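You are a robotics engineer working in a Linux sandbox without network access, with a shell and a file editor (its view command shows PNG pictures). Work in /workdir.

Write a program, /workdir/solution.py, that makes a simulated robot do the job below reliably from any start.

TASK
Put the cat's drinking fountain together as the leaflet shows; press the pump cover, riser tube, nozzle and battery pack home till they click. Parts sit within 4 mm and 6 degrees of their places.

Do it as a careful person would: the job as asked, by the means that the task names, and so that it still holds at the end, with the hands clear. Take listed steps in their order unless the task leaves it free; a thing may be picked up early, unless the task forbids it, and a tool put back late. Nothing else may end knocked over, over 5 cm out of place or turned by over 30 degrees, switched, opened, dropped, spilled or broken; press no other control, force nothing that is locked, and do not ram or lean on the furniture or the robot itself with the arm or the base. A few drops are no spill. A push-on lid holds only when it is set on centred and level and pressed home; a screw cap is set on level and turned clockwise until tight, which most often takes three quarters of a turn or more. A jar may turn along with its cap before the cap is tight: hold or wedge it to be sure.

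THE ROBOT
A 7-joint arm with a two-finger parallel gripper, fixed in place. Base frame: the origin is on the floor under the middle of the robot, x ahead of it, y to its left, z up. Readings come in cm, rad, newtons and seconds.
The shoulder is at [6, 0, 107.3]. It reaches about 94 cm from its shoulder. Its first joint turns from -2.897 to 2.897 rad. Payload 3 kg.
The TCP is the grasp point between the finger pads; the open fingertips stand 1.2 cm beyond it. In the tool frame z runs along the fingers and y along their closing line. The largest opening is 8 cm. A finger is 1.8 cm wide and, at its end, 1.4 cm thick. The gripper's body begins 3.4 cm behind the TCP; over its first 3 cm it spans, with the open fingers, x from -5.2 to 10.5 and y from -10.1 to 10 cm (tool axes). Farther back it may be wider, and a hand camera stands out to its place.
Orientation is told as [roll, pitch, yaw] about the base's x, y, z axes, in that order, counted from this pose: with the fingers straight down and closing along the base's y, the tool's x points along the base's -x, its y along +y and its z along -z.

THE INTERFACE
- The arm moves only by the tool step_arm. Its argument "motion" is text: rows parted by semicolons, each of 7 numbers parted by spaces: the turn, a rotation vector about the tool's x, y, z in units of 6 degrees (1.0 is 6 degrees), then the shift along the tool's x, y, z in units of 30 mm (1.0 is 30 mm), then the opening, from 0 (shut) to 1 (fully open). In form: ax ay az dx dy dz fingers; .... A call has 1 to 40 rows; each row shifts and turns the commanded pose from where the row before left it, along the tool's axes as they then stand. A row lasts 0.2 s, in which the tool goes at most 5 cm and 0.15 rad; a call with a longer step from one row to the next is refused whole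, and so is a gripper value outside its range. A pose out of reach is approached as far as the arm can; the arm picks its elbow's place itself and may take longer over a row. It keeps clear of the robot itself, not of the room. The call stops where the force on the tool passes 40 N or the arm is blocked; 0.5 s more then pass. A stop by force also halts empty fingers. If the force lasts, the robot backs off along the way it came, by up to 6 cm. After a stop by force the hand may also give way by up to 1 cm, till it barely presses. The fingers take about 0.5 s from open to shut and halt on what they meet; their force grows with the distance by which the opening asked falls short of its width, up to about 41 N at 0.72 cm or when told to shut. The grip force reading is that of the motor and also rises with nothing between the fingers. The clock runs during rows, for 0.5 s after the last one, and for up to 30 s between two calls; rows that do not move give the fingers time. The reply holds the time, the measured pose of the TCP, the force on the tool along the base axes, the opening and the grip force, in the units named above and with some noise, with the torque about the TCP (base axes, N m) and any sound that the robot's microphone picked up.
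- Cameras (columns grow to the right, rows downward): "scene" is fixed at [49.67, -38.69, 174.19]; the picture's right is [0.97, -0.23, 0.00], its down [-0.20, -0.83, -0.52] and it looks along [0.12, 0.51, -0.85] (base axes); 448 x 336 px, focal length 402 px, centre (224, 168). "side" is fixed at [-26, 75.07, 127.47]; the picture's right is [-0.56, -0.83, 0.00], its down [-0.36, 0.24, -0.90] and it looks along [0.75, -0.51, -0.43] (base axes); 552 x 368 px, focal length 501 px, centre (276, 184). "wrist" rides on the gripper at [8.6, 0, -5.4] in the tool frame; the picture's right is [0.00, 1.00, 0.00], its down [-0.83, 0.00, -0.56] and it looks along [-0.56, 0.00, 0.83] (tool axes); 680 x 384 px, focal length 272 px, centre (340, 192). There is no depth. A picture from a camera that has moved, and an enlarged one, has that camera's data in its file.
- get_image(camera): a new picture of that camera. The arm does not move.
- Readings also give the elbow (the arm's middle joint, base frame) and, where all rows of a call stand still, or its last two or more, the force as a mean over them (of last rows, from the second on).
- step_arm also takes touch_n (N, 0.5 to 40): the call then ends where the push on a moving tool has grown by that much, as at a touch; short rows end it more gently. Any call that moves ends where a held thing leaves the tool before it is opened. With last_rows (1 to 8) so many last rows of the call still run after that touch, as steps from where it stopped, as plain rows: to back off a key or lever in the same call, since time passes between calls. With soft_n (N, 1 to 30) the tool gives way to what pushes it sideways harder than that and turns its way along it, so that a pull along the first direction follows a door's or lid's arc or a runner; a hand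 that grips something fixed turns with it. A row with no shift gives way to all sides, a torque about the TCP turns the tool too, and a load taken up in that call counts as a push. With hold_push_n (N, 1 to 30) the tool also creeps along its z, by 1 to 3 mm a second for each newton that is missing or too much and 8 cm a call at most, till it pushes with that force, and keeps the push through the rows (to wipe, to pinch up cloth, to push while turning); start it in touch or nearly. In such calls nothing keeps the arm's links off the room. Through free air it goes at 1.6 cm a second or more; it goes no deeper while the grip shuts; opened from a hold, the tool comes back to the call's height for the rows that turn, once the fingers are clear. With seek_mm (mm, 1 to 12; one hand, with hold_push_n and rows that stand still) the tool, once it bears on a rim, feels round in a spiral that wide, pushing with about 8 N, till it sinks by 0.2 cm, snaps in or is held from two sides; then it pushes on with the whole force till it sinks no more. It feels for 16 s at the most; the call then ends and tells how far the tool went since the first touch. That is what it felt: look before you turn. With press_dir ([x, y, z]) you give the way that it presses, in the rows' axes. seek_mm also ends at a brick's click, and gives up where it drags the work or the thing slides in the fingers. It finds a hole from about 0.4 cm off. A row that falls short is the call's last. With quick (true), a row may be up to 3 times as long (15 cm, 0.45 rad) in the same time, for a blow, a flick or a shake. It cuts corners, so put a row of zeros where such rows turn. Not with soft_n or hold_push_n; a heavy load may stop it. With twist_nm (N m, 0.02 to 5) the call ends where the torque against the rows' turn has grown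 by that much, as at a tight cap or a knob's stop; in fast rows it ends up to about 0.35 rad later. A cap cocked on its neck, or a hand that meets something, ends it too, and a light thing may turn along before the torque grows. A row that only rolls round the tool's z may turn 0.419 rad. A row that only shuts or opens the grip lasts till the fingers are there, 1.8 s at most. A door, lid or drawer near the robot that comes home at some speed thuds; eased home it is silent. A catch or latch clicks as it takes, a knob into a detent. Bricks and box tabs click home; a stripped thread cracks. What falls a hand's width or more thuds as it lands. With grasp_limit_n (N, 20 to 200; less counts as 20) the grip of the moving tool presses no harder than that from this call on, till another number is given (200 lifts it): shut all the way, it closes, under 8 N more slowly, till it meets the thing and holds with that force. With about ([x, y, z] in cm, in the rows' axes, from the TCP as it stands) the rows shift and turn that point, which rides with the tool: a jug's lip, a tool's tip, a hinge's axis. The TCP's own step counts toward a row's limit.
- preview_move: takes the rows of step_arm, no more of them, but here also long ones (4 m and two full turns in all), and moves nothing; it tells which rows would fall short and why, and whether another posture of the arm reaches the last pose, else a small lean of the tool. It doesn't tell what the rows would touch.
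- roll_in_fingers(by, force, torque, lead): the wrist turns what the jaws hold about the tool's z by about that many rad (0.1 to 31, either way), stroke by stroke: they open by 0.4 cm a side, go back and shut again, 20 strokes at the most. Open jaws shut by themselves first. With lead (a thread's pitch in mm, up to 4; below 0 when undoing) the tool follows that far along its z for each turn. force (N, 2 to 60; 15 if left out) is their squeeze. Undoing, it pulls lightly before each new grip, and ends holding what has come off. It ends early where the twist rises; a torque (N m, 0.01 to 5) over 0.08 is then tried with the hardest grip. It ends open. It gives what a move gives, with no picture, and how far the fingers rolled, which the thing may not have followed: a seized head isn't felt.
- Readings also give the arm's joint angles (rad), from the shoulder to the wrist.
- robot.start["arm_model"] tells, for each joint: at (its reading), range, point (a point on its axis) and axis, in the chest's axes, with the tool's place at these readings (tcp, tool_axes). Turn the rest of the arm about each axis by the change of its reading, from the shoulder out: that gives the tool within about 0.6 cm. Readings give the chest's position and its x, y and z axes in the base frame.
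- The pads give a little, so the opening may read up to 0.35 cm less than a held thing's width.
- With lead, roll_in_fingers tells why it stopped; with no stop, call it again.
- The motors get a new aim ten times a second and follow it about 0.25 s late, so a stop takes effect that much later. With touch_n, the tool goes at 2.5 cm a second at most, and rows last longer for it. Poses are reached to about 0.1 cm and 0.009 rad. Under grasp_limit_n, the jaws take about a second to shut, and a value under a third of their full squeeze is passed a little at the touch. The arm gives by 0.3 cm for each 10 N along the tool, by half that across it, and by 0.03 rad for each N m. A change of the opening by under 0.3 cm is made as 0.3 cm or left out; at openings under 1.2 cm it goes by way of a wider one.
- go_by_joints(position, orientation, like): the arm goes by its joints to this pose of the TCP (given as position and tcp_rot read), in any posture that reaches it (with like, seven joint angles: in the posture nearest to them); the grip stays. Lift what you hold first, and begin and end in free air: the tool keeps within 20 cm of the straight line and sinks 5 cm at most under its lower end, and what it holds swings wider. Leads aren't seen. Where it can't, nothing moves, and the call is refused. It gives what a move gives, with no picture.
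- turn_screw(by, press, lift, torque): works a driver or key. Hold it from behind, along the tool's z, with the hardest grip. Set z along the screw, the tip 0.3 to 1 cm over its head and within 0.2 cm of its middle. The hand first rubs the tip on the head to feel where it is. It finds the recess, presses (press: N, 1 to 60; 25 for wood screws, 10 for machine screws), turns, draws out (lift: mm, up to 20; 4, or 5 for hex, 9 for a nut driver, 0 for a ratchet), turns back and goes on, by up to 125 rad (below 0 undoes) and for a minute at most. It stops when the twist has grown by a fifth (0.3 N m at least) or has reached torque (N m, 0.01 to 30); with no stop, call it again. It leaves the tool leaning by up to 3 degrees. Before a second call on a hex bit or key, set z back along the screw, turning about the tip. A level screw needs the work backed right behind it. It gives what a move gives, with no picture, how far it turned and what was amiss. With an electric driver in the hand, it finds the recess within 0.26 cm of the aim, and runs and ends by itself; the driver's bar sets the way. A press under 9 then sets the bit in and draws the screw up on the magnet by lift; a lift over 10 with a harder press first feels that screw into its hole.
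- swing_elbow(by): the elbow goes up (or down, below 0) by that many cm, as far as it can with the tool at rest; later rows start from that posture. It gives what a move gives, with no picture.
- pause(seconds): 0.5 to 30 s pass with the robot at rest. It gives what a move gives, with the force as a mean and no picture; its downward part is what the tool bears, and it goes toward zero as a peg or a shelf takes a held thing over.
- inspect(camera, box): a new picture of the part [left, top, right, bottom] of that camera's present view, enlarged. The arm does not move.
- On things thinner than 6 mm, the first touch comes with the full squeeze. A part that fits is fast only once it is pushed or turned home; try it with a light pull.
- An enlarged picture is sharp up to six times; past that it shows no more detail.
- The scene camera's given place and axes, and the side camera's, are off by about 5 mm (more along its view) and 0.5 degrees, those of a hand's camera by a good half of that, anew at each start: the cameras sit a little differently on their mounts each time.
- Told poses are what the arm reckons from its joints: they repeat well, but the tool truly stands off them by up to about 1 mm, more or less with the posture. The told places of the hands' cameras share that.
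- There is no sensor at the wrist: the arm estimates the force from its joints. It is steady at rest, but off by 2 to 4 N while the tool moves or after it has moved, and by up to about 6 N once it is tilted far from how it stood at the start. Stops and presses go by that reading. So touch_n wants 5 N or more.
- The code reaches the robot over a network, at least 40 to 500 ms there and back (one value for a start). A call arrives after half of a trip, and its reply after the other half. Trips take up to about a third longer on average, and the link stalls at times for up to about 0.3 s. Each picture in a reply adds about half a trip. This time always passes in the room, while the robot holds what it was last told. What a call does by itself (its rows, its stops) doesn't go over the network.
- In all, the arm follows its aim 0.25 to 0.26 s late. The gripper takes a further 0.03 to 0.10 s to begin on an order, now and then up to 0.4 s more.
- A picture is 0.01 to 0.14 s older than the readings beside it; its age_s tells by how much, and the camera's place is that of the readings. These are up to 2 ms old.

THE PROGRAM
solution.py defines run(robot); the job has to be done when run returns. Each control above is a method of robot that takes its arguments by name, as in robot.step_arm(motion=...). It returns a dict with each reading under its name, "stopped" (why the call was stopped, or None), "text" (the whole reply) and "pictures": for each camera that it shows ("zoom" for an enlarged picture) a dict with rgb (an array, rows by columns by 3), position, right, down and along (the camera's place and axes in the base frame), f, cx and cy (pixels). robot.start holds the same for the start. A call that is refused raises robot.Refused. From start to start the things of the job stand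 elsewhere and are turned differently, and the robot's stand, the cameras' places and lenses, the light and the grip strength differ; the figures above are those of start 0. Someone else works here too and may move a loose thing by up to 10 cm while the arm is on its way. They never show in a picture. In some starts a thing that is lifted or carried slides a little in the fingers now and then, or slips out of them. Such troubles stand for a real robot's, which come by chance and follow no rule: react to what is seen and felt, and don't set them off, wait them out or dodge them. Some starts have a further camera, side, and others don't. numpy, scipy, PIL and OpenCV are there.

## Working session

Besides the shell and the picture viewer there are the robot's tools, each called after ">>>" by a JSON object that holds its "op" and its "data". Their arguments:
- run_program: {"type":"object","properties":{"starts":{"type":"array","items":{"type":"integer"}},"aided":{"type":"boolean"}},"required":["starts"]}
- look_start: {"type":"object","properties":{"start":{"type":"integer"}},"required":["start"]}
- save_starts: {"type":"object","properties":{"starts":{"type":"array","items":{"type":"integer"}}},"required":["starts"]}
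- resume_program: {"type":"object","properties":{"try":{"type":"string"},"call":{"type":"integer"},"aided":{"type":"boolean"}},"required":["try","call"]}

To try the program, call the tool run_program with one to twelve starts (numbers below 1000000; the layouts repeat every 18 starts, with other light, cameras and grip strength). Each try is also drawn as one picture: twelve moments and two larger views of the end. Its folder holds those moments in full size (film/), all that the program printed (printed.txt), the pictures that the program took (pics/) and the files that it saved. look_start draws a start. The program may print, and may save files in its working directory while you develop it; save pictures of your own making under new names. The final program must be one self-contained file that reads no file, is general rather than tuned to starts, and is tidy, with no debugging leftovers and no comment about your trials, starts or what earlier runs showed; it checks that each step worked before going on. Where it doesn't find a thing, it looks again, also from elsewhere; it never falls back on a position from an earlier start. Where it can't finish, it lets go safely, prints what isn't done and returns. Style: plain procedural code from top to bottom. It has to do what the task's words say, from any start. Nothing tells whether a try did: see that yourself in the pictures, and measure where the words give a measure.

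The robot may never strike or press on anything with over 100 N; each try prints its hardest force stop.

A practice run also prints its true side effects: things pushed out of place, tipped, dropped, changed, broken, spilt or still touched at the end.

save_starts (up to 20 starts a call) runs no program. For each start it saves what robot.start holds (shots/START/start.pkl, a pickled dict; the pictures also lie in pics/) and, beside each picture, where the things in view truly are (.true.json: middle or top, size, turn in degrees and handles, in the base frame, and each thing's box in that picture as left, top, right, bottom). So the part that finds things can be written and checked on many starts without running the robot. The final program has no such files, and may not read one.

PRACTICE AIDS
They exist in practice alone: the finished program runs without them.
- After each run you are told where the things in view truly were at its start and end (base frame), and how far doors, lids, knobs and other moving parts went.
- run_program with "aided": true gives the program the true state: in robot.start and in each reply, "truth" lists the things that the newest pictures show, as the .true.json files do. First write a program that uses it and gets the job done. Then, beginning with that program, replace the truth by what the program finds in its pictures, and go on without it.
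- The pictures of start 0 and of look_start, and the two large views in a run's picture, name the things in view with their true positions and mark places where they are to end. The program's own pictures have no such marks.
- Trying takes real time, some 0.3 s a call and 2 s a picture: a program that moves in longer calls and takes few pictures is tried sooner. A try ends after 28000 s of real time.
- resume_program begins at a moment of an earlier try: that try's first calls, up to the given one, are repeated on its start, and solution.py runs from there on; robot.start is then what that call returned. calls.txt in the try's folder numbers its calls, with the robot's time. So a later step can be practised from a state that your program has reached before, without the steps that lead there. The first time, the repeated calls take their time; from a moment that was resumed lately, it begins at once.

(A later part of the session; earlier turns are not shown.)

```bash
cd /workdir && ls && wc -l src/*.py && python3 rep.py 55
```

```text
build.py
cal1.py
dbg.py
dev.py
e1.py
e2.py
e3.py
ed.py
exp1.py
exp2.py
exp3.py
exp4.py
exp5.py
hand.py
heat.py
heat2.py
hough.py
ins.py
lg.py
lib0.py
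lib1.py
lint.py
meas.py
mont.py
pics
pk.py
pv.py
rep.py
runs
shapeopt.py
shots
solution.py
src
src_019
src_046
start0
t1.py
t2.py
t3.py
t4.py
t5.py
t6.py
t7.py
t8.py
t9.py
t_sq.py
tmp
truth.py
v.png
x_bat.py
x_bp.py
x_fl.py
x_grid.py
x_holder.py
x_j.py
x_sl.py
x_upto.py
yw.py
yw2.py
  103 src/a_head.py
  111 src/b_parts.py
  132 src/c_arm.py
  184 src/d_vision.py
  106 src/e_find.py
  138 src/f_plan.py
  392 src/g_look.py
  473 src/h_job.py
 1639 total
== 055_start1 ['calls 277 pics 54 cpu 26 t 332.2']
   176 riser examine L 
== 055_start13 ['The sleeve: the fingers missed it.', 'calls 248 pics 55 cpu 26 t 310.5']
   115 sleeve 126! the fingers missed it 
   132 sleeve examine L 
```

```bash
cd /workdir && cat src/a_head.py src/b_parts.py src/c_arm.py
```

```text
"""Put the cat's drinking fountain together.

Lengths are in cm, angles in rad, and a pose is a 4x4 matrix in the base frame. Each part is found
with the wrist camera, picked up, measured in the fingers, set over its measured seat, lowered or
pressed home, and looked at again before the next one is fetched.
"""
from itertools import product
from types import SimpleNamespace

import cv2
import numpy as np
from numpy.linalg import inv, norm
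from scipy.ndimage import map_coordinates
from scipy.spatial import cKDTree
from scipy.spatial.transform import Rotation

job = SimpleNamespace()     # what is known about the robot and the table in this run
UP = np.array([0.0, 0.0, 1.0])


# ---------------------------------------------------------------- geometry

def pose(at=(0, 0, 0), turn=(0, 0, 0)):
    """The pose (or stack of poses) with this place and rotation vector."""
    at = np.asarray(at, float)
    T = np.tile(np.eye(4), at.shape[:-1] + (1, 1))
    T[..., :3, :3] = Rotation.from_rotvec(np.array(turn, float)).as_matrix()
    T[..., :3, 3] = at
    return T


def apply(T, points):
    return points @ np.swapaxes(T[..., :3, :3], -1, -2) + T[..., None, :3, 3]


def shifted(T, by):
    return pose(by, 0 * np.asarray(by)) @ T


def turn_of(T):
    return Rotation.from_matrix(T[:3, :3]).as_rotvec()


def heading(v):
    return np.arctan2(v[1], v[0])


def level(angle):
    return np.stack([np.cos(angle), np.sin(angle), 0 * np.asarray(angle)], -1)


def tilt_of(T):
    return np.arccos(np.clip(T[2, 2], -1, 1))


def lathe(*outline, at=(0, 0, 0)):
    """A round solid from its (radius, height) outline, which runs outward, up and back in."""
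    outline = np.array(outline, float)
    sides = np.roll(outline, -1, 0) - outline
    lengths = norm(sides, axis=1)
    sides /= lengths[:, None]
    gap = 0.06 + 0.03 * outline[:, 0].max()
    points, tangents, walls = [], [], []
    for corner, before, side, length in zip(outline, np.roll(sides, 1, 0), sides, lengths):
        if corner[0] > 0 and before[0] * side[1] - before[1] * side[0] > 0.6:
            angles = np.linspace(0, 2 * np.pi, int(2 * np.pi * corner[0] / gap), endpoint=False)
            points.append(corner[0] * level(angles) + corner[1] * UP + at)
            tangents.append(level(angles + np.pi / 2))
        if side[1] > 0.3:
            walls += [[*(corner + s * side), *side] for s in np.arange(gap / 2, length, gap)]
    section = np.zeros(np.int32(outline.max(0)[::-1] * 50) + 6, np.uint8)
    cv2.fillPoly(section, [np.int32(np.round(outline * 50)) + [0, 2]], 1)
    radius = outline[:, 0].max()
    return SimpleNamespace(points=np.vstack(points), tangents=np.vstack(tangents), at=np.array(at), outline=outline,
                           walls=np.array(walls), rounding=0, section=cv2.erode(section, np.ones((5, 5))),
                           low=np.add(at, [-radius, -radius, outline[:, 1].min()]),
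                           high=np.add(at, [radius, radius, outline[:, 1].max()]))


def wires(*ends):
    """Straight edges, each given by its two ends."""
    points, tangents = [], []
    for a, b in np.array(ends, float):
        count = int(np.clip(norm(b - a) / 0.15, 6, 40))
        points.append(np.linspace(a, b, count + 2)[1:-1])
        tangents.append(np.tile((b - a) / norm(b - a), (count, 1)))
    return SimpleNamespace(points=np.vstack(points), tangents=np.vstack(tangents), walls=(), rounding=0, low=None, outline=None)


def rectangle(x, y, z, gap=0.0):
    """The ends of a level rectangle's sides, drawn back from its corners by gap."""
    return [side for s in (-1, 1) for side in (((s * x, gap - y, z), (s * x, y - gap, z)),
                                               ((gap - x, s * y, z), (x - gap, s * y, z)))]


def block(x, y, z, rounding):
    """A box with rounded edges that stands on its origin, with these half widths and this height."""
    posts = [((i * x, j * y, rounding), (i * x, j * y, z - rounding)) for i in (-1, 1) for j in (-1, 1)]
    piece = wires(*rectangle(x, y, 0, rounding), *rectangle(x, y, z, rounding), *posts)
    piece.outward = np.sign(piece.points - z / 2 * UP) * (abs(piece.tangents) < 0.5)
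    piece.low, piece.high = np.array([-x, -y, 0]) + 0.7 * rounding, np.array([x, y, z]) - 0.7 * rounding
    piece.rounding, piece.section = rounding, None
    return piece


# ---------------------------------------------------------------- the parts, each standing on its origin

POCKETS = 4.5 * level(np.pi / 2 + np.arange(3) * 2 * np.pi / 3)
SHAPES = {
    'bowl': [lathe((0, 0), (8.5, 0), (8.5, 8.4), (8.15, 8.4), (8.0, 8.25), (8.0, 5.4), (7.2, 5.4), (7.2, 1), (0, 1)),
             lathe((1.8, 1), (2.1, 1), (2.1, 1.55), (1.95, 1.55), (1.8, 1.4))],
    'holder': [block(1.7, 2.8, 3.6, 0.4), wires(*rectangle(1.17, 2.17, 3.6), *rectangle(1.05, 2.05, 3.48))],
    'pump': [lathe((0, 0), (1.7, 0), (1.7, 2.6), (0.68, 2.6), (0.56, 2.45), (0.56, 0.8), (0, 0.8))],
    'impeller': [lathe((0, 0), (0.48, 0), (0.48, 1.7), (0.9, 1.7), (0.9, 1.8), (0.22, 1.8), (0.22, 2.6), (0, 2.6)),
                 wires(*[apply(pose(turn=k * np.pi / 3 * UP), np.array([(0.22, y, 2.6), (0.9, y, 2.6)]))
                         for k in range(6) for y in (-0.055, 0.055)])],
    'cover': [lathe((0, 0), (2.0, 0), (2.0, 2.1), (0.48, 2.1), (0.48, 3.0), (0.36, 3.3), (0, 3.3))],
    'sleeve': [lathe((2.13, 0), (2.8, 0), (2.8, 3.4), (2.13, 3.4))],
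    'riser': [lathe((0.5, 0), (1.2, 0), (1.2, 0.3), (0.71, 0.3), (0.71, 7.2), (0.62, 7.5), (0.5, 7.5))],
    'basket': [lathe((0.85, 0), (7.87, 0), (7.87, 1.5), (7.6, 1.5), (7.6, 0.3), (1.12, 0.3), (1.12, 3.4), (0.85, 3.4))]
    + [lathe((2.29, 0.3), (2.58, 0.3), (2.58, 0.9), (2.44, 0.9), (2.29, 0.77), at=pocket) for pocket in POCKETS],
    'filter': [lathe((0, 0), (2.08, 0), (2.2, 0.13), (2.2, 1.45), (2.06, 1.6), (0, 1.6))],
    'dish': [lathe((1.17, 0), (7.8, 0), (7.8, 0.7), (8.7, 0.7), (8.7, 0.9), (7.63, 0.9), (7.45, 0.2), (1.5, 0.2), (1.5, 2.2), (1.17, 2.2))],
    'flower': [lathe((0.76, 0), (1.3, 0), (1.3, 1.0), (2.75, 1.0), (2.75, 1.5), (0.76, 1.5))],
    'nozzle': [lathe((0.18, 0), (1.1, 0), (1.1, 1.2), (0.95, 1.48), (0.6, 1.7), (0.18, 1.72))],
    'battery': [block(1, 2, 6.18, 0.3), wires(*rectangle(0.6, 1.4, 6.2))],
    'block': [block(2.2, 2.2, 1.6, 0.1)],
}
FINGER_EDGES = [wires(*[((x0, side * y0, z0), (x1, side * y1, z1)) for side in (-1, 1) for x0, y0, z0, x1, y1, z1 in (
    (0.88, 4.2, 0.955, 0.88, 4.9, 0.955), (0.88, 4.96, 0.85, 0.88, 4.96, -0.45),
    (0.7, 4.87, -0.55, -0.8, 4.87, -0.55), (-0.895, 4.2, -0.55, -0.895, 4.8, -0.55))])]

# How far a part that is not round may stand turned from how it is thought to.
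TURNING = {'impeller': 0.55, 'basket': 0.1, 'battery': 0.15, 'holder': 0.05}

FALLEN = 0.75       # a part that tilts by more than this has to be stood up first

# How the two long parts lie on the table, with their tops toward +x.
LYING = {'riser': pose((-3.75, 0, 1.2), (0, 1.64, 0)), 'battery': pose((-3.1, 0, 1.0), (0, np.pi / 2, 0))}

# Colours against the table's, as ranges of log red/green, log blue/green, log brightness and contrast.
COLOURS = {
    'grey': ((-0.05, 0.05), (-0.05, 0.05), (-0.7, 0.15), (0, 0.05)),
    'table': ((-0.055, 0.055), (-0.055, 0.055), (-0.5, 0.3), (0, 0.035)),
    'steel': ((-0.07, 0.09), (-0.08, 0.07), (-0.35, 0.13), (0, 9)),
    'pale': ((-0.06, 0.07), (-0.07, 0.06), (-0.12, 2), (0, 9)),
    'white': ((-0.06, 0.07), (-0.07, 0.06), (0.1, 2), (0, 9)),
    'spoked': ((-0.07, 0.08), (-0.08, 0.07), (-0.3, 2), (0.035, 9)),
    'black': ((-0.06, 0.06), (-0.03, 0.1), (-3, -0.3), (0, 9)),
    'speckled': ((0, 0.3), (-0.45, -0.02), (-3, -0.25), (0, 9)),
    'pale blue': ((-0.28, -0.08), (0.03, 0.2), (-0.8, 0.5), (0, 9)),
    'blue': ((-0.6, -0.2), (0.3, 0.8), (-1.5, 0.3), (0, 9)),
    'orange': ((0.38, 0.9), (-1.1, -0.3), (-1, 0.3), (0, 9)),
    'pink': ((0.22, 0.55), (0.03, 0.25), (-0.5, 0.6), (0, 9)),
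    'yellow': ((0.06, 0.3), (-1.5, -0.5), (-0.8, 0.4), (0, 9)),
    'green': ((-1, -0.35), (-0.3, 0), (-1.5, 0.2), (0, 9)),
    'wood': ((0.12, 0.33), (-0.55, -0.2), (-0.5, 0.4), (0, 9)),
}


def ring(radius, z, count=10):
    return radius * level(np.arange(count) * 2 * np.pi / count) + z * UP


def patch(x, y, z):
    return np.array([(i * x, j * y, z) for i in (0, -1, -0.5, 0.5, 1) for j in (-1, 1)])


# Each thing on the table: its colour, points of its top that show it, and the radius that it covers.
LOOKS = {
    'bowl': ('pale blue', ring(8.25, 8.4), 8.5),
    'dish': ('steel', ring(4.5, 0.2), 8.7),
    'basket': ('pale', ring(6.2, 0.4), 7.85),
    'sleeve': ('blue', ring(2.46, 3.4), 2.8),
    'flower': ('pink', ring(1.8, 1.5), 2.75),
    'battery': ('green', patch(2.5, 1.4, 2.0), 3.7),
    'cover': ('orange', ring(1.3, 2.1), 2.0),
    'nozzle': ('yellow', ring(0.6, 1.6), 1.1),
    'filter': ('speckled', ring(1.3, 1.6), 2.2),
    'pump': ('black', ring(1.2, 2.6), 1.7),
    'block': ('wood', ring(1.5, 1.6), 3.1),
    'riser': ('white', patch(3.0, 0.25, 1.2), 3.9),
    'impeller': ('spoked', ring(0.55, 2.3), 0.9),
}

# The leaflet leans back from the middle of its lower edge: half its width, its run, height and depth.
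LEAFLET = SimpleNamespace(half=21.0, run=13.5, height=26.5, depth=19.3)

# How a standing part is held: the height of the fingertips above its foot, and its width there.
# The second grip, lower down, serves to move a part that is hard to get at.
GRIPS = {
    'pump': ((2.12, 3.4), (0.9, 3.4)), 'impeller': ((2.05, 1.8), (1.3, 1.8)), 'cover': ((2.2, 0.96), (0.7, 4.0)),
    'sleeve': ((2.4, 5.6), (1.5, 5.6)), 'riser': ((5.3, 1.4),) * 2, 'basket': ((1.6, 2.2),) * 2,
    'filter': ((0.85, 4.4), (0.5, 4.4)), 'dish': ((0.8, 3.0),) * 2, 'flower': ((0.6, 5.5),) * 2,
    'nozzle': ((0.3, 2.2),) * 2, 'battery': ((4.6, 4.0),) * 2,
}
FOAM_OPENING = 4.8      # the sleeve is held lightly, so that it stays nearly round

# How a part that has fallen over is held: how far from its foot, and its width there.
WAISTS = {'pump': (1.7, 3.4), 'impeller': (2.05, 1.8), 'cover': (1.3, 4.0), 'sleeve': (2.3, 5.6), 'riser': (5.95, 1.4),
          'filter': (0.9, 4.4), 'flower': (1.25, 5.5), 'nozzle': (0.8, 2.2), 'battery': (5.3, 4.0)}

# The leaflet's steps in their order: what a part goes onto, its seat's height above the table,
# and how far above the seat the two first meet.
STEPS = {
    'pump': ('bowl', 1.0, 0.55), 'impeller': ('pump', 1.8, 1.8), 'cover': ('pump', 2.8, 1.6),
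    'sleeve': ('cover', 1.0, 3.9), 'riser': ('cover', 4.93, 1.2), 'basket': ('riser', 5.4, 7.0),
    'filter': ('basket', 5.7, 0.6), 'dish': ('basket', 7.72, 4.7), 'flower': ('riser', 9.93, 2.5),
    'nozzle': ('riser', 11.6, 0.85), 'battery': ('holder', 1.0, 2.6),
}
# The parts that click home, and from how far above their seats they have to be pressed.
CLICKS = {'cover': 0.6, 'riser': 0.6, 'nozzle': 0.9, 'battery': 1.4}
END_FOR_END = pose((0, 0, 6.2), (np.pi, 0, 0))      # the battery the other way round
HOLDER = pose((10.4, 0, 0))


# ---------------------------------------------------------------- moving the arm

DOWN = pose(turn=(0, np.pi, 0))


def hand_at(at, yaw, lean=0.0):
    """The hand with its camera behind it as seen along yaw, and its fingers leaning forward by lean."""
    return pose(at, yaw * UP) @ pose(turn=(0, -lean, 0)) @ DOWN


def bearing(point):
    return heading(point - job.shoulder)


def on_table(radius, angle):
    return job.shoulder * (1, 1, 0) + radius * level(angle) + job.table * UP


def hand_values(T):
    """A hand pose as place, lean and roll of the wrist, with the roll counted within the last joint's range."""
    local = pose(turn=-bearing(T[:3, 3]) * UP) @ T @ DOWN
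    axis = np.cross(UP, local[:3, 2])
    lean = axis * tilt_of(local) / max(norm(axis), 1e-9)
    roll = heading((pose(turn=-lean) @ local)[:3, 0])
    return np.r_[T[:3, 3], lean, (roll + 2.36) % (2 * np.pi) - 2.36]


def between(start, end, pace=4.0, turn=0.13):
    """Hand poses, one for each row, on the way from start to end: straight, but for a bend round the robot."""
    first, last = hand_values(start), hand_values(end)
    nearest = min(36, *(norm(v[:2] - job.shoulder[:2]) for v in (first, last)))

    def poses(shares):
        v = first + shares[:, None] * (last - first)
        out = v[:, :2] - job.shoulder[:2]
        v[:, :2] += out * np.maximum(nearest / norm(out, axis=1, keepdims=True) - 1, 0)
        facing = pose(v[:, :3], heading(out.T)[:, None] * UP)
        return facing @ pose(0 * v[:, :3], v[:, 3:6]) @ pose(0 * v[:, :3], v[:, 6:] * UP) @ DOWN

    shares = np.linspace(0, 1, 61)
    steps = inv(poses(shares[:-1])) @ poses(shares[1:])
    turns = Rotation.from_matrix(steps[:, :3, :3]).magnitude()
    rows = np.r_[0, np.cumsum(np.maximum(norm(steps[:, :3, 3], axis=1) / pace, turns / turn) + 1e-6)]
    return list(poses(np.interp(np.linspace(0, rows[-1], int(rows[-1]) + 2)[1:], rows, shares)))


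def motion(start, poses):
    rows = []
    for T in poses:
        step = job.offset @ inv(start) @ T @ inv(job.offset)
        rows.append(' '.join('%.4f' % v for v in (*turn_of(step) / np.radians(6), *step[:3, 3] / 3, job.opening / 8)))
        start = T
    return ';'.join(rows)


def note(reply):
    told = pose(reply['position'], Rotation.from_euler('xyz', reply['tcp_rot']).as_rotvec()) @ DOWN
    job.tool, job.force = told @ job.offset, reply['force']
    job.width, job.squeeze, job.joints = reply['width'], reply['finger_force'], reply['joint angles']
    job.clicked |= any(word in str(reply.get('heard')) for word in ('snap', 'click'))
    return reply


def send(poses, **options):
    """Run the rows that lead through these poses. Returns why they were stopped, or None."""
    for first in range(0, len(poses), 40):
        stopped = note(job.robot.step_arm(motion=motion(job.aim, poses[first:first + 40]), **options))['stopped']
        job.aim = job.tool if stopped else poses[first:first + 40][-1]
        if stopped:
            return stopped
    return None


def check_hold():
    if job.held:
        job.held.last_seen = job.tool[:3, 3]
        if job.width < 0.5 * job.held.width or job.squeeze < 0.5:
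            job.held.pose, job.held = None, None
            raise RuntimeError('it slipped out of the fingers')


def move(goal, pace=4.0):
    """Take the hand straight to a pose through free air."""
    for _ in range(4):
        stopped = send(between(job.aim, goal, pace))
        check_hold()
        if stopped and 'left the tool' not in stopped:
            raise RuntimeError('the arm was stopped: ' + stopped)
        miss = inv(job.aim) @ job.tool
        close = norm(miss[:3, 3]) < 0.16 and norm(turn_of(miss)) < 0.02
        job.aim = job.aim @ pose(0.25 * miss[:3, 3], 0.25 * turn_of(miss)) if close else job.tool
        if close and not stopped:
            return
    if norm(job.tool[:3, 3] - goal[:3, 3]) > 0.4:
        raise RuntimeError('the hand did not get there')


def rise(by, pace=4.0):
    move(shifted(job.aim, by * UP), pace)


def lower(goal, pace=0.3, touch=6):
    """Go toward a pose till something holds the hand up. Returns how far short of it the hand ended."""
    short = np.inf
    for _ in range(6):
        stopped = send(between(job.aim, goal, pace), touch_n=touch)
        check_hold()
        before, short = short, norm(job.tool[:3, 3] - goal[:3, 3])
        if not stopped or short < 0.15 or (before - short < 0.12 and 'left the tool' not in stopped):
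            break
    return short


def set_fingers(opening):
    job.opening = float(np.clip(opening, 0, 8))
    send([job.aim])


def push(force, **options):
    """Push straight down with a force, giving way to what pushes the hand sideways."""
    eased = shifted(job.aim, np.multiply(job.force, (0.012, 0.012, 0)))
    send([eased] * 10, hold_push_n=force, press_dir=[float(v) for v in -job.tool[2, :3]], **options)


def ease_off():
    """Take the push off the hand again."""
    for _ in range(5):
        if job.force[2] > 4:
            send([shifted(job.aim, 0.03 * (job.force[2] - 1) * UP)])
    job.aim = job.tool
```

```bash
cd /workdir && cat src/d_vision.py src/e_find.py src/f_plan.py
```

```text
# ---------------------------------------------------------------- measuring in pictures

def project(pic, points):
    local = (points - pic.pose[:3, 3]) @ pic.pose[:3, :3]
    return pic.centre + pic.f * local[..., :2] / np.maximum(local[..., 2:], 0.1)


def in_frame(pic, pixels, border=2):
    return ((pixels > border) & (pixels < pic.size - 1 - border)).all(-1)


def lookup(image, pixels):
    columns = np.clip(pixels[..., 0] + 0.5, 0, image.shape[1] - 1).astype(int)
    rows = np.clip(pixels[..., 1] + 0.5, 0, image.shape[0] - 1).astype(int)
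    return rows, columns


def find_edges(pic):
    """Add the picture's edge points and, for 12 edge directions, the distance to the nearest one."""
    image = cv2.GaussianBlur(pic.rgb.astype(np.float32), (0, 0), 1.1)
    brightness = 8 * (cv2.GaussianBlur(image, (0, 0), 8) + 30)
    gx, gy = cv2.Sobel(image, -1, 1, 0) / brightness, cv2.Sobel(image, -1, 0, 1) / brightness
    strongest = (gx ** 2 + gy ** 2).argmax(2)[..., None]
    gx, gy = (np.take_along_axis(g, strongest, 2)[..., 0] for g in (gx, gy))
    size = np.hypot(gx, gy)
    floor = 2e4 * max(0.005, 2.5 * np.median(size))
    rows, columns = np.nonzero(cv2.Canny(np.int16(gx * 2e4), np.int16(gy * 2e4), floor, 1.7 * floor, L2gradient=True))
    normals = np.stack([gx[rows, columns], gy[rows, columns]], -1) / size[rows, columns, None]
    points = np.stack([columns, rows], -1).astype(float)
    before, peak, after = (map_coordinates(size, (points + s * normals).T[::-1], order=1) for s in (-1, 0, 1))
    points += normals * np.clip((after - before) / np.maximum(4 * peak - 2 * before - 2 * after, 1e-9), -0.7, 0.7)[:, None]
    angles = np.arctan2(normals[:, 0], -normals[:, 1])
    pic.edges = cKDTree(np.c_[points, 5 * np.cos(2 * angles), 5 * np.sin(2 * angles)])
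    pic.distance = np.zeros((12,) + size.shape, np.float16)
    for k in range(12):
        clear = np.ones(size.shape, np.uint8)
        alike = np.cos(2 * (angles - k * np.pi / 12)) > 0.8
        clear[rows[alike], columns[alike]] = 0
        pic.distance[k] = np.minimum(cv2.distanceTransform(clear, cv2.DIST_L2, 5), 200)


def fingers(width):
    """Boxes round the two fingers, as pairs of corners in the tool's frame."""
    steps = ((-0.03, 1.5, -0.7, 1.2), (0.25, 2.1, -1.6, -0.7), (0.6, 2.8, -3.6, -1.6))
    return np.sort([((-1, side * (width / 2 + near), low), (1, side * (width / 2 + far), high))
                    for side in (-1, 1) for near, far, low, high in steps], axis=1)


def hidden(points, eye, things):
    """Which of these points the things, given as (shape, pose), hide from the eye."""
    covered = np.zeros(len(points), bool)
    for shape, T in things:
        start = apply(inv(T), points)
        ray = apply(inv(T), eye[None]) - start + 1e-9
        for piece in (piece for piece in shape if piece.low is not None):
            ends = (piece.low - start) / ray, (piece.high - start) / ray
            enter, leave = np.maximum(np.minimum(*ends).max(1), 0), np.minimum(np.maximum(*ends).min(1), 1)
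            met = np.flatnonzero(enter < leave)
            if piece.section is None:
                covered[met] = True
                continue
            steps = np.linspace(enter[met], leave[met], 60, axis=1)[..., None]
            along = start[met, None] + steps * ray[met, None] - piece.at
            cells = np.stack([np.hypot(along[..., 0], along[..., 1]) * 50, along[..., 2] * 50 + 2], -1)
            covered[met] |= piece.section[lookup(piece.section, cells)].any(1)
    return covered


def outline(eye, shape, T, others=()):
    """The edge and silhouette points of a shape that show from the eye, with their tangents."""
    points, tangents = [], []
    for piece in shape:
        local = apply(inv(T), eye[None])[0]
        if piece.rounding:
            core = piece.points - piece.rounding * piece.outward
            out = np.cross(piece.tangents, local - core)
            out /= norm(out, axis=1, keepdims=True)
            facing = (out * piece.outward).sum(1, keepdims=True)
            points.append((core + piece.rounding * np.sign(facing) * out)[abs(facing[:, 0]) > 1])
            tangents.append(piece.tangents[abs(facing[:, 0]) > 1])
            continue
        points.append(piece.points)
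        tangents.append(piece.tangents)
        if len(piece.walls):
            local -= piece.at
            r, z, outward, upward = piece.walls.T
            cosine = (r + outward * (local[2] - z) / upward) / max(np.hypot(*local[:2]), 1e-6)
            for side in (-1, 1):
                out = level(heading(local) + side * np.arccos(np.clip(cosine, -1, 1)))
                points.append((r[:, None] * out + z[:, None] * UP + piece.at)[abs(cosine) < 0.95])
                tangents.append((outward[:, None] * out + upward[:, None] * UP)[abs(cosine) < 0.95])
    points, tangents = np.vstack(points), np.vstack(tangents)
    seen = ~hidden(apply(T, points), eye, [(shape, T), *others])
    return points[seen], tangents[seen]


def visible(pic, points, others):
    return in_frame(pic, project(pic, points)) & ~hidden(points, pic.pose[:3, 3], [pic.fingers, *others])


def shown(pic, shape, T, others=()):
    """The part of a shape's outline that lies in the picture, clear of the fingers."""
    points, tangents = outline(pic.pose[:3, 3], shape, T, others)
    seen = visible(pic, apply(T, points), ())
    return points[seen], tangents[seen]


def draw(pic, points, tangents, poses):
    """Where these edge points fall in the picture for each pose, and the direction of the edge there."""
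    pixels = project(pic, apply(poses, points))
    step = project(pic, apply(poses, points + 0.01 * tangents)) - pixels
    return pixels, np.arctan2(step[..., 1], step[..., 0])


def match(pic, points, tangents, poses, blur):
    """For each pose, the share of the edge points that lie within about blur pixels of a like edge."""
    shares = []
    for some in np.array_split(poses, 1 + len(poses) // 2000):
        pixels, angles = draw(pic, points, tangents, some)
        distance = pic.distance[(np.round(angles * 12 / np.pi).astype(int) % 12, *lookup(pic.rgb, pixels))]
        shares.append((in_frame(pic, pixels) / (1 + (np.float32(distance) / blur) ** 2)).mean(-1))
    return np.concatenate(shares)


def search(score, reach, count=1500):
    """The values within about +-reach that score best: tried all over, then ever closer round the best."""
    random = np.random.default_rng(0)
    trials = random.uniform(-1, 1, (count, len(reach))) * reach
    trials[0] = 0
    for size in (0.25, 0.1, 0.04, 0.02):
        best = trials[np.argsort(-score(trials, size))[:30]]
        trials = np.vstack([best, np.repeat(best, 30, 0) + random.normal(size=(900, len(reach))) * reach * size * 0.6])
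    return best[0]


def outlines(pics, shape, T, others, most=None):
    """The shape's outline in each picture that shows enough of it, as (picture, points, tangents)."""
    views = []
    for pic in pics:
        points, tangents = shown(pic, shape, T, others)
        if len(points) >= 12 and pic.edges.n:
            few = np.random.default_rng(0).permutation(len(points))[:most]
            views.append((pic, points[few], tangents[few]))
    return views


def fit(pics, shape, T, reach, others=(), frame=None, spread=None):
    """Move a shape from the pose T till its outline lies on the edges in these pictures.

    reach bounds the shift and turn along the frame's axes; spread is how far they are likely to go.
    Returns the pose and the share of the outline that was found, or 0 if too little of it shows.
    """
    frame = pose(T[:3, 3]) if frame is None else frame
    reach = np.array(reach, float)
    spread = np.maximum(reach if spread is None else spread, 1e-5)
    rest = inv(frame) @ T

    def poses(q):
        return frame @ pose(q[..., :3], q[..., 3:]) @ rest

    views = outlines(pics, shape, T, others, 160)
    if not views:
        return T, 0.0
    pixels = project(views[0][0], apply(poses(np.vstack([np.zeros(6), np.diag(reach)])), views[0][1]))
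    sweep = 0.6 * norm(norm(pixels - pixels[0], axis=-1).mean(1))
    q = search(lambda q, size: sum(match(*view, poses(q), max(1.2, 0.4 * size * sweep)) for view in views), reach)
    views = outlines(pics, shape, poses(q), others)
    if not views:
        return T, 0.0
    for scale in (2.5, 2.0, 1.5, 1.2, 1.0, 1.0, 1.0):
        stiffness, pull, found = np.diag(spread ** -2.0), -q / spread ** 2, []
        for pic, points, tangents in views:
            pixels, angles = draw(pic, points, tangents, poses(q + np.vstack([np.zeros(6), 1e-4 * np.eye(6)])))
            normals = np.stack([-np.sin(angles[0]), np.cos(angles[0])], -1)
            gap, index = pic.edges.query(np.c_[pixels[0], 5 * np.cos(2 * angles[0]), 5 * np.sin(2 * angles[0])])
            errors = ((pic.edges.data[index, :2] - pixels[0]) * normals).sum(1)
            found.append((gap < 2 + 1.5 * scale) / (1 + (errors / scale) ** 2))
            weights = found[-1] ** 2 * 30 / len(points)
            slopes = ((pixels[1:] - pixels[0]) * normals).sum(2) / 1e-4
            stiffness, pull = stiffness + slopes * weights @ slopes.T, pull + slopes @ (weights * errors)
        q = q + np.linalg.solve(stiffness, pull)
    return poses(q), np.concatenate(found).mean()


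# ---------------------------------------------------------------- finding things on the table

def on_plane(pic, pixels, z):
    rays = np.c_[(pixels - pic.centre) / pic.f, np.ones(len(pixels))] @ pic.pose[:3, :3].T
    return pic.pose[:3, 3] + rays * (z - pic.pose[2, 3]) / np.minimum(rays[:, 2:], -0.05)


def corners(low, high):
    return np.where(np.indices((2, 2, 2)).reshape(3, -1).T, high, low)


def blank(pic, points):
    """Leave out of the search the part of the picture that these points enclose."""
    hull = cv2.convexHull(np.int32(np.clip(project(pic, points), -1e4, 1e4)))
    pic.clear &= cv2.fillConvexPoly(np.zeros(pic.clear.shape, np.uint8), hull, 1) == 0


def find_colours(pic):
    """Add a mask for each colour, judged against the table's own colour round about."""
    pic.clear = np.ones(pic.rgb.shape[:2], bool)
    for low, high in fingers(pic.width):
        blank(pic, apply(pic.tool, corners(low - 0.1, high + 0.1)))
    image = np.log(cv2.GaussianBlur(pic.rgb.astype(np.float32), (0, 0), 0.8) + 8)
    red, green, blue = cv2.split(cv2.GaussianBlur(image, (0, 0), 1.0))
    light = image.mean(2)
    contrast = cv2.GaussianBlur(np.hypot(*np.gradient(light)), (0, 0), 1.5)
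    tone = np.dstack([red - green, blue - green, light, contrast])
    places = on_plane(pic, np.indices(light.shape)[::-1].reshape(2, -1).T, job.table).reshape(*light.shape, 3)
    near = norm(places - job.middle, axis=2)
    plain = pic.clear & (contrast < 0.02) & (abs(tone[..., :2]).max(2) < 0.2)
    tone[..., :3] -= np.median(tone[plain & (near <= np.quantile(near[plain], 0.4))], 0)[:3]
    for _ in range(4):
        weight = np.float32(plain & (abs(tone[..., :2]).max(2) < 0.04) & (abs(tone[..., 2]) < 0.17))
        sums = cv2.GaussianBlur(np.dstack([tone[..., :3] * weight[..., None], weight])[::8, ::8], (0, 0), 7)
        tone[..., :3] -= cv2.resize(sums[..., :3] / (sums[..., 3:] + 0.02), light.shape[::-1])
    pic.masks = {colour: (cv2.inRange(tone, *np.array(ranges, float).T.copy()) > 0) & pic.clear & (near < 75)
                 for colour, ranges in COLOURS.items()}


def share(pic, mask, points):
    """The share of these points (along the last axis but one) that the mask covers in the picture."""
    pixels = project(pic, points)
    return (mask[lookup(mask, pixels)] & in_frame(pic, pixels)).mean(-1)


def spot(pic, kind):
    """The places where a thing of this kind seems to rest on the table, as (score, pose)."""
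    colour, face, radius = LOOKS[kind]
    mask, rest = pic.masks[colour] & pic.clear, LYING.get(kind, np.eye(4))
    points, tangents = outline(60 * UP, SHAPES[kind][:1], rest)
    few = np.random.default_rng(0).permutation(len(points))[:64]
    step = 0.45 if radius > 7 else 0.25
    marks = on_plane(pic, np.argwhere(mask)[:, ::-1], job.table + face[0, 2])
    marks = np.unique(np.round(marks[:, :2] / step) @ [1, 1j]) * step
    marks = np.c_[marks.real, marks.imag, np.full(len(marks), job.table + face[0, 2])]
    turns = {'riser': np.arange(0, 6.28, 0.1), 'battery': np.arange(0, 3.14, 0.1), 'block': np.arange(0, 1.57, 0.15)}
    scores, poses = [], []
    for turn in turns.get(kind, [0]):
        turned = pose(turn=turn * UP)
        places = np.vstack([marks - point for point in apply(turned, face)[[0, 3, 7] if kind == 'bowl' else [0]]])
        for point in apply(turned, face)[[3, 5, 8]] if kind in turns else ():
            places = places[share(pic, mask, places[:, None] + point) > 0]
        coloured = share(pic, mask, places[:, None] + apply(turned, face))
        places, coloured = places[coloured > 0.55], coloured[coloured > 0.55]
        beside = apply(turned, patch(3, 1.9, 0)) if kind == 'riser' else ring(radius + 1.8, 0, 16)
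        around = share(pic, pic.masks['table'], places[:, None] + beside)
        kept = around > (0.55 if kind in ('impeller', 'riser') else 0.1)
        poses.append(pose(places[kept]) @ turned @ rest)
        scores.append(match(pic, points[few], tangents[few], poses[-1], 1.6) * coloured[kept] * (0.7 + 0.3 * around[kept]))
    scores, poses, found = np.concatenate(scores), np.concatenate(poses), []
    while len(scores) and scores.max() > 0.25 and len(found) < 6:
        best = poses[scores.argmax()]
        found.append((scores.max(), best))
        apart = norm((poses @ inv(rest))[:, :3, 3] - (best @ inv(rest))[:3, 3], axis=1) > 1.5 * radius
        scores, poses = scores[apart], poses[apart]
    return found


def leaflet_points(across, upward):
    return np.array([(x * LEAFLET.half, s * LEAFLET.run, s * LEAFLET.height) for x in across for s in upward])


def leaflet_in(pics, near):
    """The leaflet's pose near a place, where its print covers the table and bare table borders it, and a score."""
    frame = pose(near, (bearing(near) - np.pi / 2) * UP)
    inside = leaflet_points(np.linspace(-0.98, 0.98, 15), (0.015, 0.05, 0.15, 0.3))
    outside = np.vstack([leaflet_points(np.linspace(-1, 1, 21), (0,)) - (0, 0.6, 0),
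                         leaflet_points(np.linspace(-1, 1, 11), (0,)) - (0, 2.5, 0),
                         leaflet_points((-1.2, -1.1, -1.03, 1.03, 1.1, 1.2), (0.01, 0.08, 0.16, 0.25))])
    maps = [cv2.GaussianBlur(pic.clear * (1 - 2 * np.float32(pic.masks['grey'])), (0, 0), 1.5) for pic in pics]

    def poses(q):
        return frame @ pose(q * (1, 1, 0), q[..., 2:] * UP)

    def score(q, size):
        total = 0
        for pic, printed in zip(pics, maps):
            for sign, points in ((1, inside), (-1, outside)):
                pixels = project(pic, apply(poses(q), points))
                total = total + sign * (printed[lookup(printed, pixels)] * in_frame(pic, pixels)).mean(-1)
        return total

    best = search(score, np.array([26, 16, 0.9]), 16000)
    return poses(best), score(best, 0) / len(pics)


# ---------------------------------------------------------------- keeping clear of things

CELL, SPAN = 0.25, 120.0
# Boxes round the gripper's body, the box behind it, the camera, its bracket and the wrist.
HAND_BOXES = (((-2, -10.2, -10), (2, 10.2, -3.4)), ((-5.2, -1.4, -8.4), (-2, 1.4, -4.45)),
              ((7.9, -1.4, -8.5), (10.9, 1.4, -6.4)), ((8.5, -1.4, -6.4), (9.9, 1.4, -5.3)),
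              ((2, -0.5, -10), (8, 0.5, -7.5)), ((-4.5, -4.5, -16), (4.5, 4.5, -11)), ((-6, -6, -27), (6, 6, -17)))


def box_points(boxes, gap):
    points = []
    for low, high in boxes:
        grid = np.stack(np.meshgrid(*[np.linspace(a, b, int((b - a) / gap) + 2) for a, b in zip(low, high)]), -1)
        points.append(grid[((grid == low) | (grid == high)).any(-1)])
    return np.vstack(points)


HAND = np.vstack([box_points(HAND_BOXES[:-2], 1.1), box_points(HAND_BOXES[-2:], 2.5)])


def cells(points):
    return (points[..., :2] - job.shoulder[:2] + SPAN) / CELL


def relief(*without):
    """Maps of the height of all that stands on the table, widened by a tight and by an ample margin."""
    top = np.zeros((int(2 * SPAN / CELL),) * 2, np.float32)

    def fill(points, height, hole=None):
        area = cv2.fillConvexPoly(np.zeros(top.shape, np.uint8), cv2.convexHull(np.int32(cells(points) + 0.5)), 1)
        if hole is not None:
            cv2.fillConvexPoly(area, np.int32(cells(hole) + 0.5), 0)
        np.maximum(top, height, out=top, where=area > 0)

    for thing in job.things:
        if thing.pose is None or any(thing is other for other in without):
            continue
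        for piece in SHAPES[thing.kind]:
            if piece.outline is None or tilt_of(thing.pose) > 0.3:
                points = apply(thing.pose, piece.points)
                fill(points, points[:, 2].max())
                continue
            for (outer, z0), (inner, z1) in zip(piece.outline, np.roll(piece.outline, -1, 0)):
                if inner < outer:
                    rims = [apply(thing.pose, ring(r, max(z0, z1), 48) + piece.at) for r in (outer, inner - 0.1)]
                    fill(rims[0], rims[0][:, 2].max(), rims[1] if inner > 2 else None)
    if job.leaflet is not None:
        for share_up in np.linspace(0, 1, 25)[:-1]:
            low, high = (-LEAFLET.half, share_up * LEAFLET.run, 0), (LEAFLET.half, LEAFLET.depth, 0)
            fill(apply(job.leaflet, corners(low, high)), job.table + (share_up + 0.04) * LEAFLET.height)
    return [cv2.dilate(top, cv2.getStructuringElement(cv2.MORPH_ELLIPSE, (size, size))) for size in (5, 13)]


def headroom(heights, poses, points):
    """How far each point, carried to each pose, stands above the height map."""
    placed = apply(poses, points)
    return placed[..., 2] - heights[lookup(heights, cells(placed))]


def strain(poses):
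    """A cost for hand poses near the end of the arm's reach or the wrist's roll; infinite beyond them."""
    along = poses[:, :3, 2]
    out = poses[:, :3, 3] - 21.0 * along - job.shoulder
    across = out - (out * along).sum(1, keepdims=True) * along
    wrist = out - 8.8 * across / norm(across, axis=1, keepdims=True)
    stretch, folded = norm(wrist, axis=1), norm(np.maximum(wrist, (-np.inf, -np.inf, 0)), axis=1)
    roll = np.array([hand_values(T)[6] for T in poses])
    cost = 0.3 * np.maximum(stretch - 67, 0) + 0.15 * np.maximum(28 - folded, 0) + 0.1 * abs(roll)
    cost += 3 * np.maximum(abs(roll - 0.785) - 2.6, 0)
    return np.where((stretch < 71.3) & (folded > 17.8) & (abs(roll - 0.785) < 2.95), cost, np.inf)


def risk(maps, poses, opening=None):
    """A cost for hand poses that come near something; infinite where they would touch it."""
    points = HAND if opening is None else np.vstack([HAND, box_points(fingers(opening), 0.6)])
    cost = strain(poses)
    live = np.flatnonzero(np.isfinite(cost))
    heights = apply(poses[live], HAND)[..., 2].min(1) - job.table
    touching = (headroom(maps[0], poses[live], points).min(1) < 0.1) | (heights < 0.5)
    touching |= apply(poses[live], points)[..., 2].min(1) < job.table - 0.1
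    near = (headroom(maps[1], poses[live], points) < 0.8).sum(1)
    cost[live] += np.where(touching, np.inf, 0.25 * np.sqrt(near) + np.maximum(1.5 - heights, 0))
    return cost


def way_to(goal):
    """The corners of a way to a pose: up, across above everything, and down."""
    load = apply(job.hold, SHAPES[job.held.kind][0].points[::4]) if job.held else np.zeros((0, 3))
    points = np.vstack([HAND, box_points(fingers(job.opening), 1.0), load])
    heights = np.maximum(relief(job.held)[1], job.table)
    across = np.array([job.aim, *between(job.aim, goal, 1.5, 0.1)])
    z = (across[:, 2, 3] - headroom(heights, across, points).min(1)).max() + 2.0
    z = max(z, min(job.aim[2, 3], goal[2, 3]))
    return [shifted(T, max(z - T[2, 3], 0) * UP) for T in (job.aim, goal)] + [goal]


def reachable(*poses):
    """Whether the arm can follow the way to the first of these poses, and on through the others."""
    way = [job.aim, *way_to(poses[0]), *poses[1:]]
    rows = [T for a, b in zip(way, way[1:]) for T in between(a, b, 15, 0.3)]
    return 'fall short' not in job.robot.preview_move(motion=motion(job.aim, rows))['text']


def travel(goal, feeling=False):
    """Take the hand to a pose, clear of everything. With feeling it comes down slowly, ready to stop at a touch."""
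    for corner in way_to(goal)[:2 if feeling else 3]:
        if abs(corner - job.aim).max() > 0.05:
            move(corner)
    if feeling and lower(goal, 0.5, 8) > 0.6:
        raise RuntimeError('something is in the way')


def unwind():
    """Bring the arm back into its usual posture if its shoulder or its wrist has wound far round."""
    toward = bearing(job.tool[:3, 3])
    if abs(job.joints[0] - toward) < 1.3 and abs(job.joints[4]) < 1.6:
        return
    radius = np.clip(norm((job.tool[:3, 3] - job.shoulder)[:2]), 36, 50)
    try:
        travel(hand_at(on_table(radius, toward) + 36 * UP, toward))
    except RuntimeError as trouble:
        if 'did not get there' not in str(trouble) or job.tool[2, 3] < job.table + 10:
            raise
    place, toward = [float(v) for v in on_table(50, job.toward) + 36 * UP], float(job.toward)
    note(job.robot.go_by_joints(position=place, orientation=[0, 0, toward], like=[toward, 0, 0, 2.2, 0, 1.1, 0]))
    job.aim = job.tool
    check_hold()


def cheapest(poses, costs, lift=0.0):
    """The index of the cheapest hand pose that the arm reaches from above, or None."""
    unwind()
    for index in np.argsort(costs, kind='stable')[:12]:
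        if np.isfinite(costs[index]) and reachable(shifted(poses[index], lift * UP), poses[index]):
            return index
    return None
```

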